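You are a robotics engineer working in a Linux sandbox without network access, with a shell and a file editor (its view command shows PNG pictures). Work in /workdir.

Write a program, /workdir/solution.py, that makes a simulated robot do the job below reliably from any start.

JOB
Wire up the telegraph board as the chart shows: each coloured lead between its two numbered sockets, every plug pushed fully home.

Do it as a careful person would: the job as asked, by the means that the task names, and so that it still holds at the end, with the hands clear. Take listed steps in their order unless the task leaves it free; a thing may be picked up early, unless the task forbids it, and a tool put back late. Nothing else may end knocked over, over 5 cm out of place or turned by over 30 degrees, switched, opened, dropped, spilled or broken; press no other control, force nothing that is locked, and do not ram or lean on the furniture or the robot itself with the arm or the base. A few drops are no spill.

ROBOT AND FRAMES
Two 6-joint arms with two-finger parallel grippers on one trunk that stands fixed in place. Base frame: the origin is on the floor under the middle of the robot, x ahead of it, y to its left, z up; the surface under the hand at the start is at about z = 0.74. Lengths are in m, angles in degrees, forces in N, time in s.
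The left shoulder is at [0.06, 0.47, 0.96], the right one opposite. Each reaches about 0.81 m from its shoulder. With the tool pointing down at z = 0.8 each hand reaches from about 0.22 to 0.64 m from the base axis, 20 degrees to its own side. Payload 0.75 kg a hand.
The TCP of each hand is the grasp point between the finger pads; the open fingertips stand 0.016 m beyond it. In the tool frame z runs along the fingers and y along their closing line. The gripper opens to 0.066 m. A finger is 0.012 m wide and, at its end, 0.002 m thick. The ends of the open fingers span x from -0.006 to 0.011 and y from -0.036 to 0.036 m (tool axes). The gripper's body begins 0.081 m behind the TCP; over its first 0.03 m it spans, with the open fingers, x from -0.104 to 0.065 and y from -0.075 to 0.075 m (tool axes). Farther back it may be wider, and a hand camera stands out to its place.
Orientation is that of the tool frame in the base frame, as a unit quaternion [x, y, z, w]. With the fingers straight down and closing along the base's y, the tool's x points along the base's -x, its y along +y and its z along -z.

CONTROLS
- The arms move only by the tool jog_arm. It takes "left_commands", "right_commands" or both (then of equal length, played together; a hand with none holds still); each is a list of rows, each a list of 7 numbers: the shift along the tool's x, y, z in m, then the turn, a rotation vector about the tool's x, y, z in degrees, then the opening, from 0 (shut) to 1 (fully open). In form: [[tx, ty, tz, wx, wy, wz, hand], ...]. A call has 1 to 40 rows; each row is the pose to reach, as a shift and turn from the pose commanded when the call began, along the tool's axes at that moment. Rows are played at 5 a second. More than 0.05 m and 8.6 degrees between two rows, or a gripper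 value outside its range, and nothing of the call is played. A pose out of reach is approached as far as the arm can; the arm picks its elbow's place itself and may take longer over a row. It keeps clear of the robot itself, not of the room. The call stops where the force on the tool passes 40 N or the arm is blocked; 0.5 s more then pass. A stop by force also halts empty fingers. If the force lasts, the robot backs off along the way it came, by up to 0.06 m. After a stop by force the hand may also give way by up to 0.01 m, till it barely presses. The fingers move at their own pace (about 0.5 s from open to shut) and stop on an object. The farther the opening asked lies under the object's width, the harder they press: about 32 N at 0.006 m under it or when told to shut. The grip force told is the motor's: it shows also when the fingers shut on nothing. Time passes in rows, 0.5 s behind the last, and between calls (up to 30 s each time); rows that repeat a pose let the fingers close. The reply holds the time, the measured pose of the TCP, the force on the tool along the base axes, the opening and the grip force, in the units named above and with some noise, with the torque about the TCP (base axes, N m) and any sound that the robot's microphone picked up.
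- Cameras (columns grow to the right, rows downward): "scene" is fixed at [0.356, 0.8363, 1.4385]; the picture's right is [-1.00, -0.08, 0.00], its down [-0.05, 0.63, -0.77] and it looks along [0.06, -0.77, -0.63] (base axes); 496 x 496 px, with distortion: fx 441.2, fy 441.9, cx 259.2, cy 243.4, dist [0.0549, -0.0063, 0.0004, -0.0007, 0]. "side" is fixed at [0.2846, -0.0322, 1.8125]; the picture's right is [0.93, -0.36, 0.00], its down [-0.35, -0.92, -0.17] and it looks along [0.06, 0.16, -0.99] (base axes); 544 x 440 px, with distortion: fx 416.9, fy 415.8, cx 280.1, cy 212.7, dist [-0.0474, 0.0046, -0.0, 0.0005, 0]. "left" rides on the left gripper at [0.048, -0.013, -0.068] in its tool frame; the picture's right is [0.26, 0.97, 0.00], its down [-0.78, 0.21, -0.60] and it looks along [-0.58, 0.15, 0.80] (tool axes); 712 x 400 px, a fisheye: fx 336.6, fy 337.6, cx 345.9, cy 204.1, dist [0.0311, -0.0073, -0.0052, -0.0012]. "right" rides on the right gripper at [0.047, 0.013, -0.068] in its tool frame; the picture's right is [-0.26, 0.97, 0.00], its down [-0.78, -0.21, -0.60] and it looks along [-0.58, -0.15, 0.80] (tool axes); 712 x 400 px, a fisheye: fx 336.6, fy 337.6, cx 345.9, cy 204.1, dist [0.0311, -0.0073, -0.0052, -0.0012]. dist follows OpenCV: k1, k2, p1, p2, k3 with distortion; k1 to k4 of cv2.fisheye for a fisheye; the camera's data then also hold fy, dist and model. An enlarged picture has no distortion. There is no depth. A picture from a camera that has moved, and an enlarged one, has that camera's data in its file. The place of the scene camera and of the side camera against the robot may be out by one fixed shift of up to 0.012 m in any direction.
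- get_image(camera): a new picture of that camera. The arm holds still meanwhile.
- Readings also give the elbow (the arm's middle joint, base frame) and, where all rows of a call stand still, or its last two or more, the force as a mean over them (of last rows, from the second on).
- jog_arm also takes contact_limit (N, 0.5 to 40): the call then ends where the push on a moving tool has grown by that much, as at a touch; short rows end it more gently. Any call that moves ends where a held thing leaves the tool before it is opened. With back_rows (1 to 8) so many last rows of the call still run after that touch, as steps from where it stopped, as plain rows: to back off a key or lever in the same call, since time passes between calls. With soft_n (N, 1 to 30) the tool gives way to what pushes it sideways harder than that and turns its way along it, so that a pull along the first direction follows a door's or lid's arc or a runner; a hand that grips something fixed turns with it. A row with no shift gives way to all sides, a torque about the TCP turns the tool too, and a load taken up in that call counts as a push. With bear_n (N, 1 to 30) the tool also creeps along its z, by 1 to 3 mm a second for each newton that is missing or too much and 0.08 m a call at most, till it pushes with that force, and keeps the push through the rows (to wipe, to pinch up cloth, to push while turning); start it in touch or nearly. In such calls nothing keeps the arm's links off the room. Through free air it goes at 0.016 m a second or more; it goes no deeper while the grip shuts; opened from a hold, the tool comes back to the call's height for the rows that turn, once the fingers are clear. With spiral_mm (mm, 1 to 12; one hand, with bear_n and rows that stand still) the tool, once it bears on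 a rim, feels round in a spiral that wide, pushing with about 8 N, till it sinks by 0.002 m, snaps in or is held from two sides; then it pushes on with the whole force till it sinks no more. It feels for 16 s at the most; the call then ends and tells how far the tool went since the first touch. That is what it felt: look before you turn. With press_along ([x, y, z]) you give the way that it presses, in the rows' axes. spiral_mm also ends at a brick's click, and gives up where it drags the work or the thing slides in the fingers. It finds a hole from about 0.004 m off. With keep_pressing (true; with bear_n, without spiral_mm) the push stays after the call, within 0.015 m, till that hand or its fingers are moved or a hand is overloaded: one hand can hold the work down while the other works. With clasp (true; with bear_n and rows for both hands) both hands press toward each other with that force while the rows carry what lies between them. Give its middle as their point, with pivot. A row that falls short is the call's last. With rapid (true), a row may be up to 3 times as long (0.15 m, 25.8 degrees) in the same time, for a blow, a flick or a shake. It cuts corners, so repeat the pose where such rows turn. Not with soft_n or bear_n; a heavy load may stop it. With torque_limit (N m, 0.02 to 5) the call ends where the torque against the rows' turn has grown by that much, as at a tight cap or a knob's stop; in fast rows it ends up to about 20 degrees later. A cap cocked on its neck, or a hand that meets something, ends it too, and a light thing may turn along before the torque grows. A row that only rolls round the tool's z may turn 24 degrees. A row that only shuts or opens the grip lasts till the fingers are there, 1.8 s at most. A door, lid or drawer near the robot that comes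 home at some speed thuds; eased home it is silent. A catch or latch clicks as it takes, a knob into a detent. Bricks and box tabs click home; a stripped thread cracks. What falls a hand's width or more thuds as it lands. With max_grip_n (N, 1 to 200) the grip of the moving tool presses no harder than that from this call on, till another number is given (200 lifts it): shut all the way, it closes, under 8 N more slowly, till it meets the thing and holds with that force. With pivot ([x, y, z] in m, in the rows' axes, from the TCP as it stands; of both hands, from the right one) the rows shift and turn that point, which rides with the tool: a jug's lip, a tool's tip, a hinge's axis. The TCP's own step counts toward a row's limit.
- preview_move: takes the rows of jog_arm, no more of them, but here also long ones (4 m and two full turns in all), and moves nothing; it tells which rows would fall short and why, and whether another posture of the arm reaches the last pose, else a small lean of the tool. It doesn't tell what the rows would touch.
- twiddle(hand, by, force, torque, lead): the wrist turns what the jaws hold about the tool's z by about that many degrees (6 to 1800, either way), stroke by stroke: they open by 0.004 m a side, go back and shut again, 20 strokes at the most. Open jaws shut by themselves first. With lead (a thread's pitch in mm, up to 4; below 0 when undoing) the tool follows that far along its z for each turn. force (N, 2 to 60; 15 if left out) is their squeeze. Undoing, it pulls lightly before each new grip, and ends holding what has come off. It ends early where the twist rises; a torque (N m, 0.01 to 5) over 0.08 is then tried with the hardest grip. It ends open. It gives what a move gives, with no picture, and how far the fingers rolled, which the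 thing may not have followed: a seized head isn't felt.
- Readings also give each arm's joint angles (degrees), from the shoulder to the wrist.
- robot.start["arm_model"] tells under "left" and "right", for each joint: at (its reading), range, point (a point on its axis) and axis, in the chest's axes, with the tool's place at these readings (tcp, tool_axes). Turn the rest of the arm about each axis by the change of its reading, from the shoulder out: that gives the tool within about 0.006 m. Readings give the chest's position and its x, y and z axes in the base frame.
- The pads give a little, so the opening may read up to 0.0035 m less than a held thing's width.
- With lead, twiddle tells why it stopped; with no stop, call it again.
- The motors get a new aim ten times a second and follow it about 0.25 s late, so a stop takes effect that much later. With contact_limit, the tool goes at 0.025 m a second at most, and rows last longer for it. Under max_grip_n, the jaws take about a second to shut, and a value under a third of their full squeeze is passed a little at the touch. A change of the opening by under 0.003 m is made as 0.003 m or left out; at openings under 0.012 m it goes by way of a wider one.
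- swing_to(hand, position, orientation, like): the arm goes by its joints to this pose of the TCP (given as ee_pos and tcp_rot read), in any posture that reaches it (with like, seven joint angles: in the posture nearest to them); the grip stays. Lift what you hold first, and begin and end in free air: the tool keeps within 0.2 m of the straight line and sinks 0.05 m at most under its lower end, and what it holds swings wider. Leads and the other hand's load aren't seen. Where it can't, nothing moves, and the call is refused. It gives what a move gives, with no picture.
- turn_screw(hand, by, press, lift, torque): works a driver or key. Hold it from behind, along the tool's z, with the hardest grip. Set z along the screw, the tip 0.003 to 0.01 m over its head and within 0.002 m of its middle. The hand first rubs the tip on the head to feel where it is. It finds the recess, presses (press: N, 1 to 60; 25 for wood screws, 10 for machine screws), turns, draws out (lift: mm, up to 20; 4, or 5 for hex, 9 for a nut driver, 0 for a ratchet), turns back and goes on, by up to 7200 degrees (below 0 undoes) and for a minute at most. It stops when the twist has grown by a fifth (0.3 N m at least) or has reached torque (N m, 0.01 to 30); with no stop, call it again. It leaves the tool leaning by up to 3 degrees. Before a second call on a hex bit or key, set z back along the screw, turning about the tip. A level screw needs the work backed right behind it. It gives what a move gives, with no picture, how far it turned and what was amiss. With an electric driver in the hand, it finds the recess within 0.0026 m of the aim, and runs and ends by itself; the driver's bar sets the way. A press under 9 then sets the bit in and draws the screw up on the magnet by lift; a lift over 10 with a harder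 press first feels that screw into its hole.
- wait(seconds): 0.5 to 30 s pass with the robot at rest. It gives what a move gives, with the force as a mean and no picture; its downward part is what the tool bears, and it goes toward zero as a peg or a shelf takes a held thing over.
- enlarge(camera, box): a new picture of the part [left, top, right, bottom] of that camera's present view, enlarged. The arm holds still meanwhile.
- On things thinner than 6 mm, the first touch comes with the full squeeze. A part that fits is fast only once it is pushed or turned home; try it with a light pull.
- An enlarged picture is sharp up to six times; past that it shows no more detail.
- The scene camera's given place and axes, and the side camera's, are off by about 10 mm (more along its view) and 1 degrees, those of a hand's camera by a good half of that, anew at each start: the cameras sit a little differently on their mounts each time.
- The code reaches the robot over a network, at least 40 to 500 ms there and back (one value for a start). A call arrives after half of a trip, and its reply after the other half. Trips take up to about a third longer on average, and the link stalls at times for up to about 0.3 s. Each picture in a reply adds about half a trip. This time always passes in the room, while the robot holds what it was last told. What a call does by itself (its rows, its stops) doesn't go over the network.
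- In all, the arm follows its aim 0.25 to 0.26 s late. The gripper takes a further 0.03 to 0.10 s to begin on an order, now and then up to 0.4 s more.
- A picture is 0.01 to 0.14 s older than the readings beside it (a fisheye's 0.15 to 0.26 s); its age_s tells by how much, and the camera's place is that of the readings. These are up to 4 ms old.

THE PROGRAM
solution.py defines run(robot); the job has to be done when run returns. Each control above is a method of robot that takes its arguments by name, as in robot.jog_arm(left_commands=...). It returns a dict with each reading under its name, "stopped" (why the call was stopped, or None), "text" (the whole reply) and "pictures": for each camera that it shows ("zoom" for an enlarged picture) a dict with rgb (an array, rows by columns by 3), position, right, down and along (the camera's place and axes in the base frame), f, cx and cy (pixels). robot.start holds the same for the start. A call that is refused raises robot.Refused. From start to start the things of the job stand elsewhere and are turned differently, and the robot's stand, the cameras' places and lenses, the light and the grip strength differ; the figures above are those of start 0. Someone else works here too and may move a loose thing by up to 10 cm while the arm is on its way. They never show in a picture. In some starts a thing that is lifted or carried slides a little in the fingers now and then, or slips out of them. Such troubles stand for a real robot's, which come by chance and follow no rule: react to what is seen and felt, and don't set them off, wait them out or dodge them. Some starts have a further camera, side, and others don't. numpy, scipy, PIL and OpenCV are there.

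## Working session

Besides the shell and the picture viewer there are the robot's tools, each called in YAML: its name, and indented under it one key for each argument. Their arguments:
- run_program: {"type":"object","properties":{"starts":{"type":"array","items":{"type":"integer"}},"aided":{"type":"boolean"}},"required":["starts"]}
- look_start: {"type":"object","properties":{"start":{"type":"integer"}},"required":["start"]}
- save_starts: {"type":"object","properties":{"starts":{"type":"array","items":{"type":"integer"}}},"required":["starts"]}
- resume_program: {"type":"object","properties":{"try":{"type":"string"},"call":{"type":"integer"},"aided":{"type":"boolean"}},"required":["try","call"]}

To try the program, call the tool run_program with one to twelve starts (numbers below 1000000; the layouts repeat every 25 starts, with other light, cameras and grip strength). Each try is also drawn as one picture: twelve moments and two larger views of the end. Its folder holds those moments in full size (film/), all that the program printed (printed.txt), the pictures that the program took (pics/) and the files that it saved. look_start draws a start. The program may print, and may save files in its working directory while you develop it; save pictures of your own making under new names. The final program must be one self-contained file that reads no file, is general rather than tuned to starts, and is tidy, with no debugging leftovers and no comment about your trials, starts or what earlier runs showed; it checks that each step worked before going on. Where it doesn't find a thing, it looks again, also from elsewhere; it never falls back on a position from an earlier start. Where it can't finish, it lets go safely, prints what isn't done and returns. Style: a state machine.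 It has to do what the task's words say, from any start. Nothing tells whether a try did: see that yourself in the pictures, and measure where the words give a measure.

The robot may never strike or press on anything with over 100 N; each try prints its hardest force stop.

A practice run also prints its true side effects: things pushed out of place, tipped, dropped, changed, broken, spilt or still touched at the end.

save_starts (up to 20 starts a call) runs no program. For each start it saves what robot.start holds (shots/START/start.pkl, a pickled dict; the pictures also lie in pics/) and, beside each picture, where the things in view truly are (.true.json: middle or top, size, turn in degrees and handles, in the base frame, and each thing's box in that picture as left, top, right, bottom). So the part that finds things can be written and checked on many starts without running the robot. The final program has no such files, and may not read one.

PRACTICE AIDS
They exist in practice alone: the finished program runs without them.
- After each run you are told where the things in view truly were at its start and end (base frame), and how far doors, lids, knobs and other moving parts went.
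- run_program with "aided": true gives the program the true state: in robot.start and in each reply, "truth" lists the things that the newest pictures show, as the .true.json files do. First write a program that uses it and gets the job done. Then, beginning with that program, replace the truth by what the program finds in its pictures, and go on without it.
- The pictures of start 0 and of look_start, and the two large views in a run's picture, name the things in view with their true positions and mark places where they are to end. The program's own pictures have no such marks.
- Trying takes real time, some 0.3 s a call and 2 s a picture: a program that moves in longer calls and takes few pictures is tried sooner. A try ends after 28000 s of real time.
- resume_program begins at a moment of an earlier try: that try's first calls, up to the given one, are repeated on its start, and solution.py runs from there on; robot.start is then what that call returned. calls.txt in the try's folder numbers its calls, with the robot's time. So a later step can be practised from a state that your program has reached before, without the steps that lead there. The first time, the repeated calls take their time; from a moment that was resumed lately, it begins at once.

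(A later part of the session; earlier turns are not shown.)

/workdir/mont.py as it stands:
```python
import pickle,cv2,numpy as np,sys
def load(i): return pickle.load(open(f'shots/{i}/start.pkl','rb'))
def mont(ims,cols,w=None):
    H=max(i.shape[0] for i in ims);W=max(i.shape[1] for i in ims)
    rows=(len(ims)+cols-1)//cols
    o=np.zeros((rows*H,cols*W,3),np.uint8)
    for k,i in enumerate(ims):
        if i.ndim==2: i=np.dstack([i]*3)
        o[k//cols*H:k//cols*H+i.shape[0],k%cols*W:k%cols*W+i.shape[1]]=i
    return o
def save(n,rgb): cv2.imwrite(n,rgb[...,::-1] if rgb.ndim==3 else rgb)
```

View /workdir/runs/045_start60005/film.png

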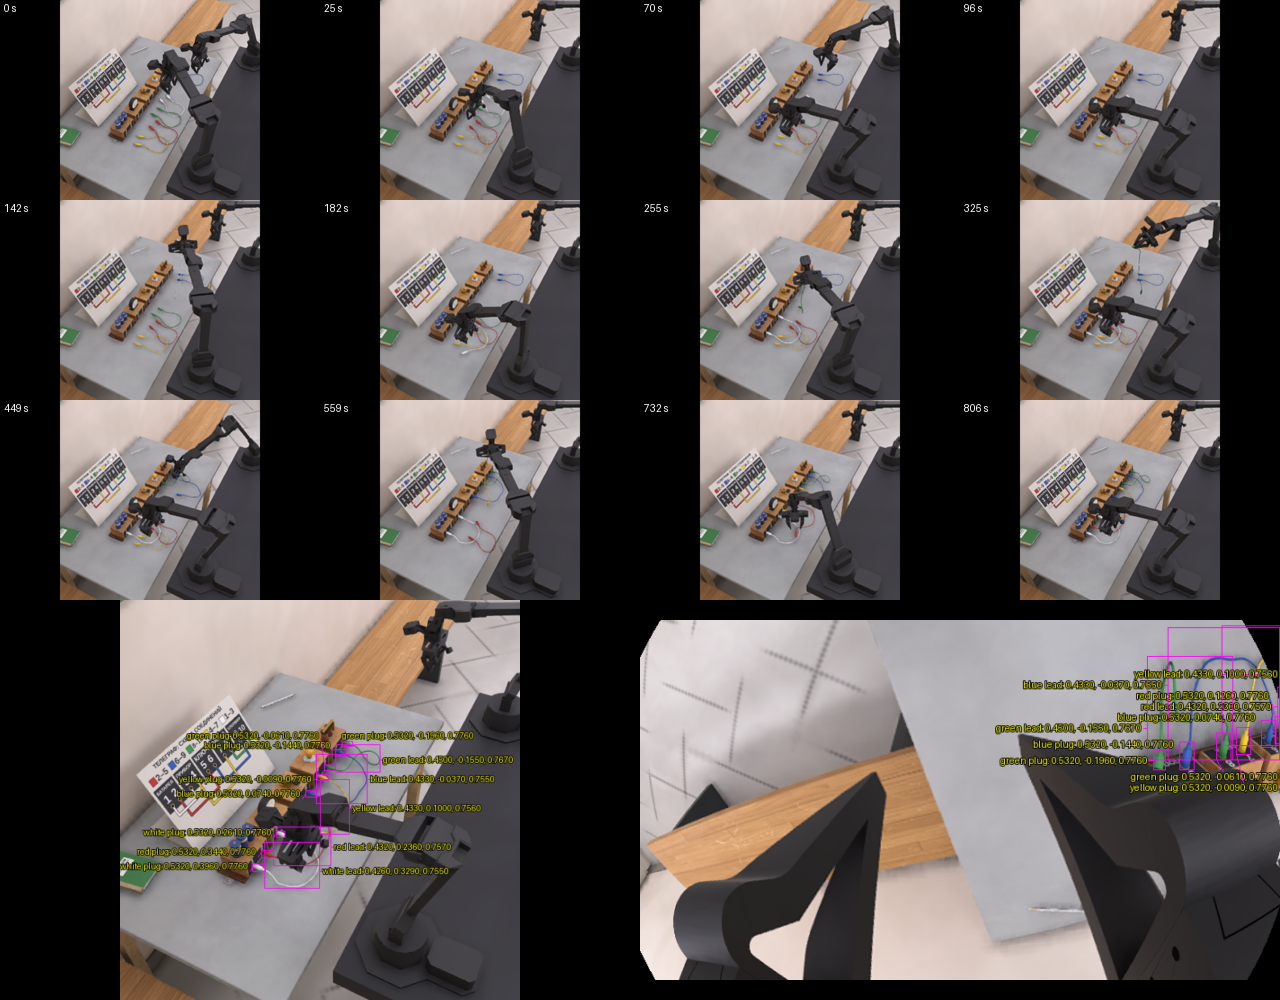

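```bash
cd /workdir && for d in runs/044_* runs/045_*; do echo "== $d: $(wc -l < $d/calls.txt) calls"; cat $d/printed.txt | sort | uniq -c; done; ls runs/045_start60005; head -5 runs/045_start60005/calls.txt | cut -c1-300; grep -il -E "thud|left the|slip" runs/044_*/*.txt runs/045_*/*.txt; cat raw.py
```

```text
== runs/044_start45000: 590 calls
== runs/044_start46002: 573 calls
== runs/044_start47010: 543 calls
== runs/044_start48013: 589 calls
== runs/044_start49014: 543 calls
== runs/044_start50018: 646 calls
== runs/044_start51019: 1075 calls
      1 insert: the plug is held too near its pin
== runs/044_start52020: 572 calls
== runs/044_start53022: 588 calls
      1 draw_free: the left arm was stopped: stopped in row 4 (left hand): the force on the tool changed by as much as was asked; the commanded pose now lies on the row's line, as far along as the tool got
== runs/044_start54023: 667 calls
      1 insert: the plug is held too near its pin
      1 pick_up: the hand does not get in line with the plug
      6 pick_up: the plug is not under the hand
== runs/044_start55011: 570 calls
== runs/044_start56012: 515 calls
== runs/045_start57001: 564 calls
== runs/045_start58003: 502 calls
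== runs/045_start59004: 510 calls
== runs/045_start60005: 567 calls
      1 pick_up: the plug is not under the hand
== runs/045_start61006: 489 calls
== runs/045_start62007: 512 calls
== runs/045_start63008: 508 calls
== runs/045_start64009: 527 calls
== runs/045_start65015: 508 calls
== runs/045_start66016: 562 calls
      1 insert: the plug is held too near its pin
== runs/045_start67017: 569 calls
== runs/045_start68021: 528 calls
calls.txt
film
film.png
pics
printed.txt
solution.py
1 3.2 s jog_arm
2 5.6 s jog_arm
3 5.6 s get_image
4 7.8 s jog_arm
5 7.9 s get_image
import sys,glob,cv2,numpy as np
from mont import *
cols,scale=int(sys.argv[1]),float(sys.argv[2]); ims=[]
for a in sys.argv[3:]:
    run,ns=a.split(':')
    for n in ns.split(','):
        f=glob.glob(f'/workdir/runs/{run}/pics/{int(n):03d}_*.png')[0]
        im=np.ascontiguousarray(cv2.imread(f)[::-1,::-1,::-1])
        s=scale*400/im.shape[0]; im=cv2.resize(im,None,fx=s,fy=s,interpolation=cv2.INTER_AREA)
        cv2.putText(im,f.split('/')[-1][:-4],(5,20),0,0.6,(255,0,255),2); ims.append(im)
save('/workdir/v/s.png',mont(ims,cols))
```

```bash
cd /workdir && ls runs/045_start60005/pics/*.png | wc -l; n=$(ls runs/045_start60005/pics/*zoom*.png | tail -10 | xargs -n1 basename | cut -c1-3 | sed 's/^0*//' | paste -sd,); echo $n; python3 raw.py 5 0.8 045_start60005:$n; ls runs/044_start54023/pics/*.png | xargs -n1 basename | paste -sd' '
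```

```text
107
597,599,601,603,605,607,609,612,614,616
000_left.png 000_right.png 000_scene.png 000_side.png 004_left.png 006_left.png 009_left.png 011_left.png 014_left.png 016_left.png 019_left.png 021_left.png 024_left.png 026_left.png 030_right.png 033_right.png 035_right.png 038_right.png 040_right.png 043_right.png 045_right.png 048_right.png 051_right.png 053_right.png 056_right.png 058_right.png 061_right.png 063_right.png 067_left.png 069_left.png 072_left.png 074_left.png 077_left.png 079_zoom.png 089_zoom.png 101_zoom.png 121_zoom.png 124_left.png 127_zoom.png 134_zoom.png 138_zoom.png 158_zoom.png 175_zoom.png 178_left.png 181_right.png 184_zoom.png 192_zoom.png 203_zoom.png 224_zoom.png 228_right.png 230_zoom.png 239_zoom.png 243_zoom.png 266_zoom.png 269_right.png 271_right.png 274_zoom.png 286_zoom.png 297_zoom.png 319_zoom.png 323_right.png 326_zoom.png 328_zoom.png 336_zoom.png 341_zoom.png 359_zoom.png 362_left.png 365_left.png 367_zoom.png 374_zoom.png 384_zoom.png 403_zoom.png 406_left.png 409_right.png 411_zoom.png 415_zoom.png 417_zoom.png 421_right.png 424_zoom.png 428_zoom.png 432_right.png 435_zoom.png 438_zoom.png 444_left.png 446_left.png 448_zoom.png 455_zoom.png 465_zoom.png 485_zoom.png 488_left.png 491_left.png 493_left.png 495_left.png 497_zoom.png 501_left.png 503_zoom.png 511_zoom.png 514_zoom.png 542_zoom.png 546_right.png 550_zoom.png 553_zoom.png 557_right.png 560_zoom.png 564_zoom.png 568_right.png 571_zoom.png 574_zoom.png 578_zoom.png 602_zoom.png 604_zoom.png 622_left.png 624_left.png 626_zoom.png 628_zoom.png 635_zoom.png 645_zoom.png 663_zoom.png 666_left.png 668_zoom.png 676_zoom.png 681_zoom.png 700_zoom.png 702_zoom.png 704_zoom.png 706_zoom.png 708_zoom.png 710_zoom.png 712_zoom.png 714_zoom.png 717_zoom.png 719_zoom.png 721_zoom.png
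```

View /workdir/v/s.png

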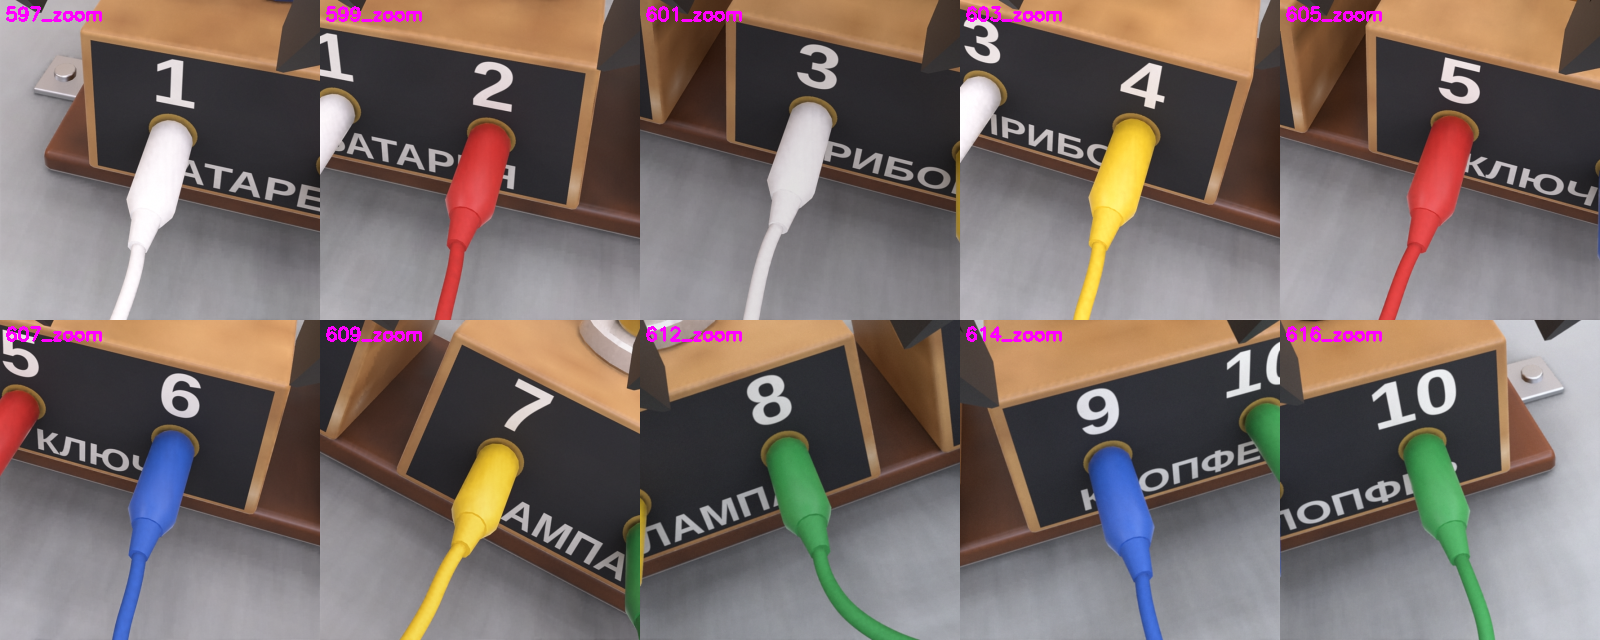

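```bash
cd /workdir && python3 raw.py 4 0.62 044_start54023:409,411,415,417,421,424,428,432,435,438,546,550,553,557,560,564,568,571,574,578
```

```text
(no output)
```

View /workdir/v/s.png

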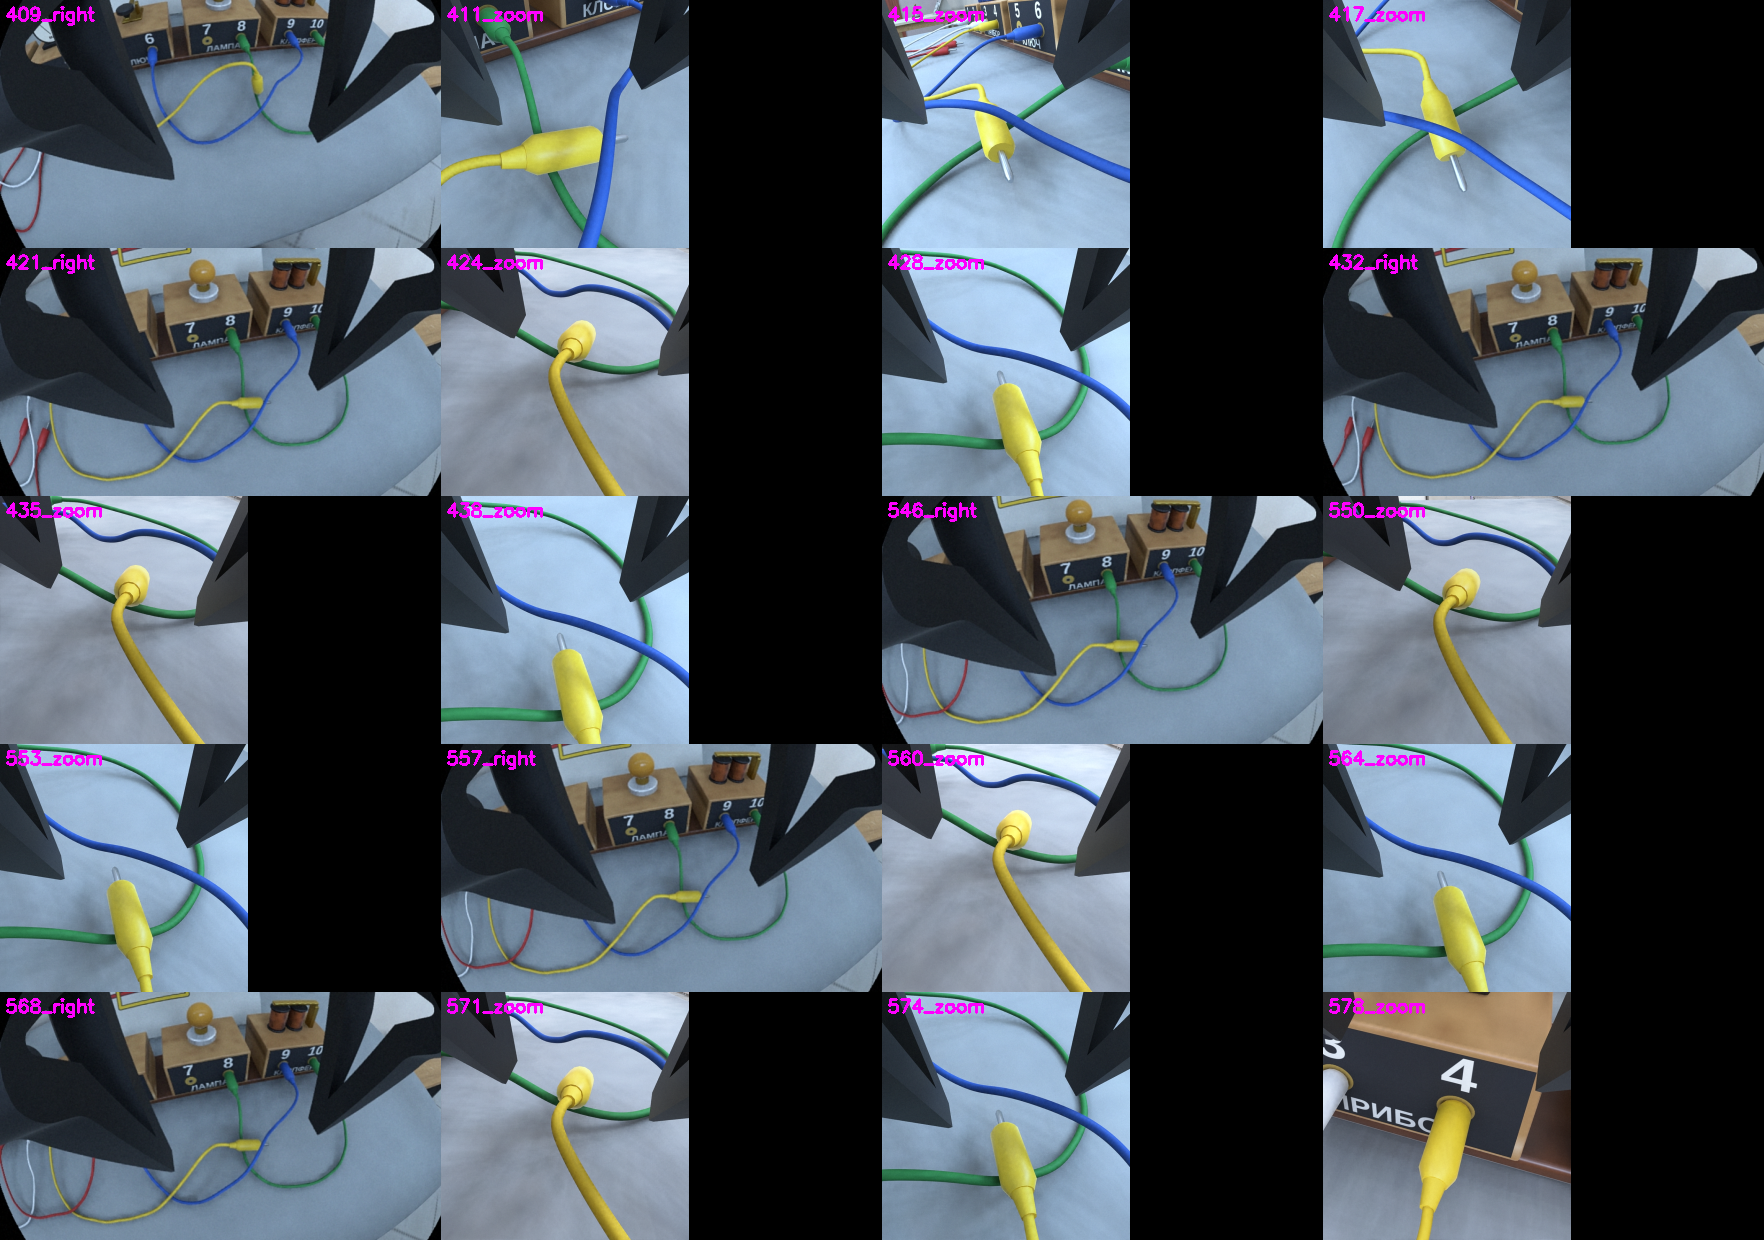

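```bash
cd /workdir && for r in 045_start66016 044_start51019; do echo $r; ls runs/$r/pics/*.png | xargs -n1 basename | sed 's/.png//' | paste -sd' '; done; echo; cmp solution.py runs/045_start68021/solution.py && echo "same as validated"; grep -n -i -E "open\(|pickle|imwrite|\.save|truth|trial|earlier run|start [0-9]|debug|TODO" solution.py; grep -n -E "^(import|from) " solution.py; python3 -m pyflakes solution.py 2>&1 | head; head -20 solution.py
```

```text
045_start66016
000_left 000_right 000_scene 000_side 004_left 006_left 009_left 011_left 014_left 016_left 019_left 021_left 024_left 026_left 030_right 033_right 035_right 038_right 040_right 043_right 045_right 048_right 051_right 053_right 056_right 058_right 061_right 063_right 067_left 070_left 072_left 076_right 078_right 081_right 083_zoom 091_zoom 112_right 116_left 118_zoom 128_zoom 140_zoom 160_zoom 164_left 166_zoom 173_zoom 177_zoom 198_zoom 201_left 205_right 207_zoom 216_zoom 226_zoom 248_zoom 251_right 253_zoom 261_zoom 265_zoom 286_zoom 289_right 291_right 293_zoom 302_zoom 312_zoom 333_zoom 336_right 338_right 340_zoom 347_zoom 358_right 361_zoom 372_zoom 376_zoom 397_zoom 400_left 402_left 404_zoom 411_zoom 421_zoom 441_zoom 444_left 446_zoom 453_zoom 457_zoom 477_zoom 480_left 482_left 484_zoom 492_zoom 502_zoom 524_zoom 527_left 529_zoom 536_zoom 540_zoom 558_left 560_zoom 568_zoom 571_zoom 591_zoom 593_zoom 595_zoom 597_zoom 599_zoom 601_zoom 603_zoom 605_zoom 608_zoom 611_zoom 613_zoom
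044_start51019
000_left 000_right 000_scene 000_side 004_left 006_left 009_left 011_left 014_left 016_left 019_left 021_left 024_left 026_left 030_right 033_right 035_right 038_right 040_right 043_right 045_right 048_right 051_right 053_right 056_right 058_right 061_right 065_left 067_left 069_left 072_left 074_left 078_right 081_right 083_zoom 091_zoom 1013_left 1015_left 1017_zoom 1025_zoom 1034_zoom 1054_zoom 1057_left 1059_zoom 1061_zoom 1078_left 1080_zoom 1089_zoom 1092_zoom 1113_zoom 1115_zoom 1117_zoom 1119_zoom 1121_zoom 1123_zoom 1125_zoom 1127_zoom 1129_zoom 1133_zoom 1135_zoom 113_right 117_left 119_zoom 129_zoom 141_zoom 161_zoom 164_left 167_zoom 174_zoom 178_zoom 199_zoom 202_left 204_left 207_zoom 214_zoom 225_zoom 227_zoom 251_zoom 254_left 258_zoom 266_zoom 270_zoom 290_zoom 293_right 295_right 298_zoom 305_zoom 315_zoom 335_zoom 338_right 341_zoom 350_zoom 353_zoom 374_zoom 377_left 379_left 381_zoom 389_zoom 399_zoom 419_zoom 422_left 424_zoom 432_zoom 435_zoom 450_zoom 454_zoom 472_zoom 475_left 477_left 479_zoom 487_zoom 497_zoom 518_zoom 521_left 523_zoom 532_zoom 544_left 547_zoom 568_left 570_zoom 581_zoom 585_zoom 607_zoom 622_zoom 637_zoom 652_zoom 654_zoom 681_left 683_zoom 691_zoom 697_zoom 722_zoom 727_zoom 729_zoom 749_zoom 753_zoom 775_zoom 799_zoom 823_zoom 825_zoom 848_zoom 877_zoom 902_zoom 904_zoom 924_zoom 927_left 929_zoom 936_zoom 939_zoom 969_zoom 971_zoom 995_zoom 997_zoom

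same as validated
9:import itertools
10:from collections import Counter, namedtuple
12:import cv2
13:import numpy as np
14:from scipy import ndimage
15:from scipy.optimize import least_squares
16:from scipy.spatial import ConvexHull, QhullError
17:from scipy.spatial.transform import Rotation
python3.13: No module named pyflakes
"""Wire up the telegraph board as its chart shows.

Both arms first calibrate themselves on the board's sockets. The chart is then read, and the
plugs are found, picked up, measured in the fingers and pushed home one by one. A plug that only
the other arm can reach is first laid down between the two. Every step is checked in a picture.

Lengths are in metres; angles are in degrees, except joint angles, which are in radians.
"""
import itertools
from collections import Counter, namedtuple

import cv2
import numpy as np
from scipy import ndimage
from scipy.optimize import least_squares
from scipy.spatial import ConvexHull, QhullError
from scipy.spatial.transform import Rotation

HANDS = ("left", "right")
ZERO, UP = np.zeros(3), np.array([0.0, 0.0, 1.0])
```

```bash
cd /workdir && python3 raw.py 6 0.7 045_start66016:529,536,540,560,568,571 044_start51019:585,607,622,637,652,654,722,753,775,799,823,848,877,902,924,939,969,995 && cp v/s.png v/s1.png
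```

```text
(no output)
```

View /workdir/v/s1.png

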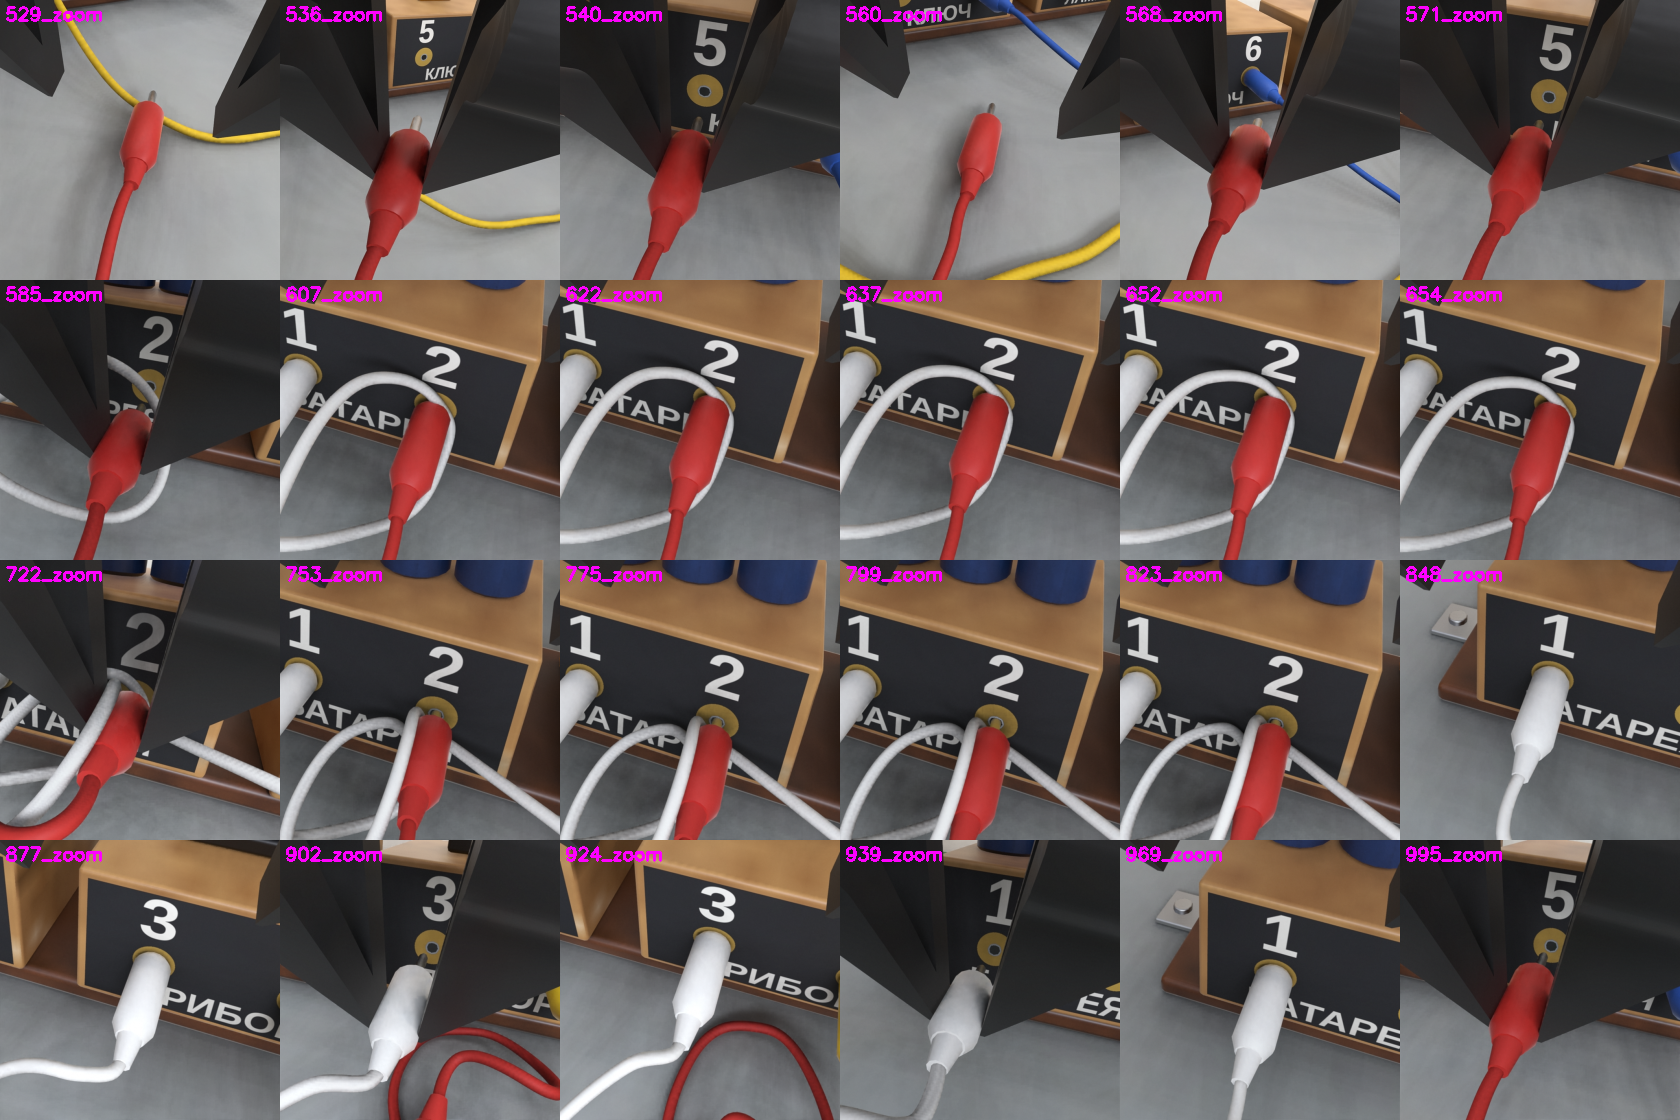

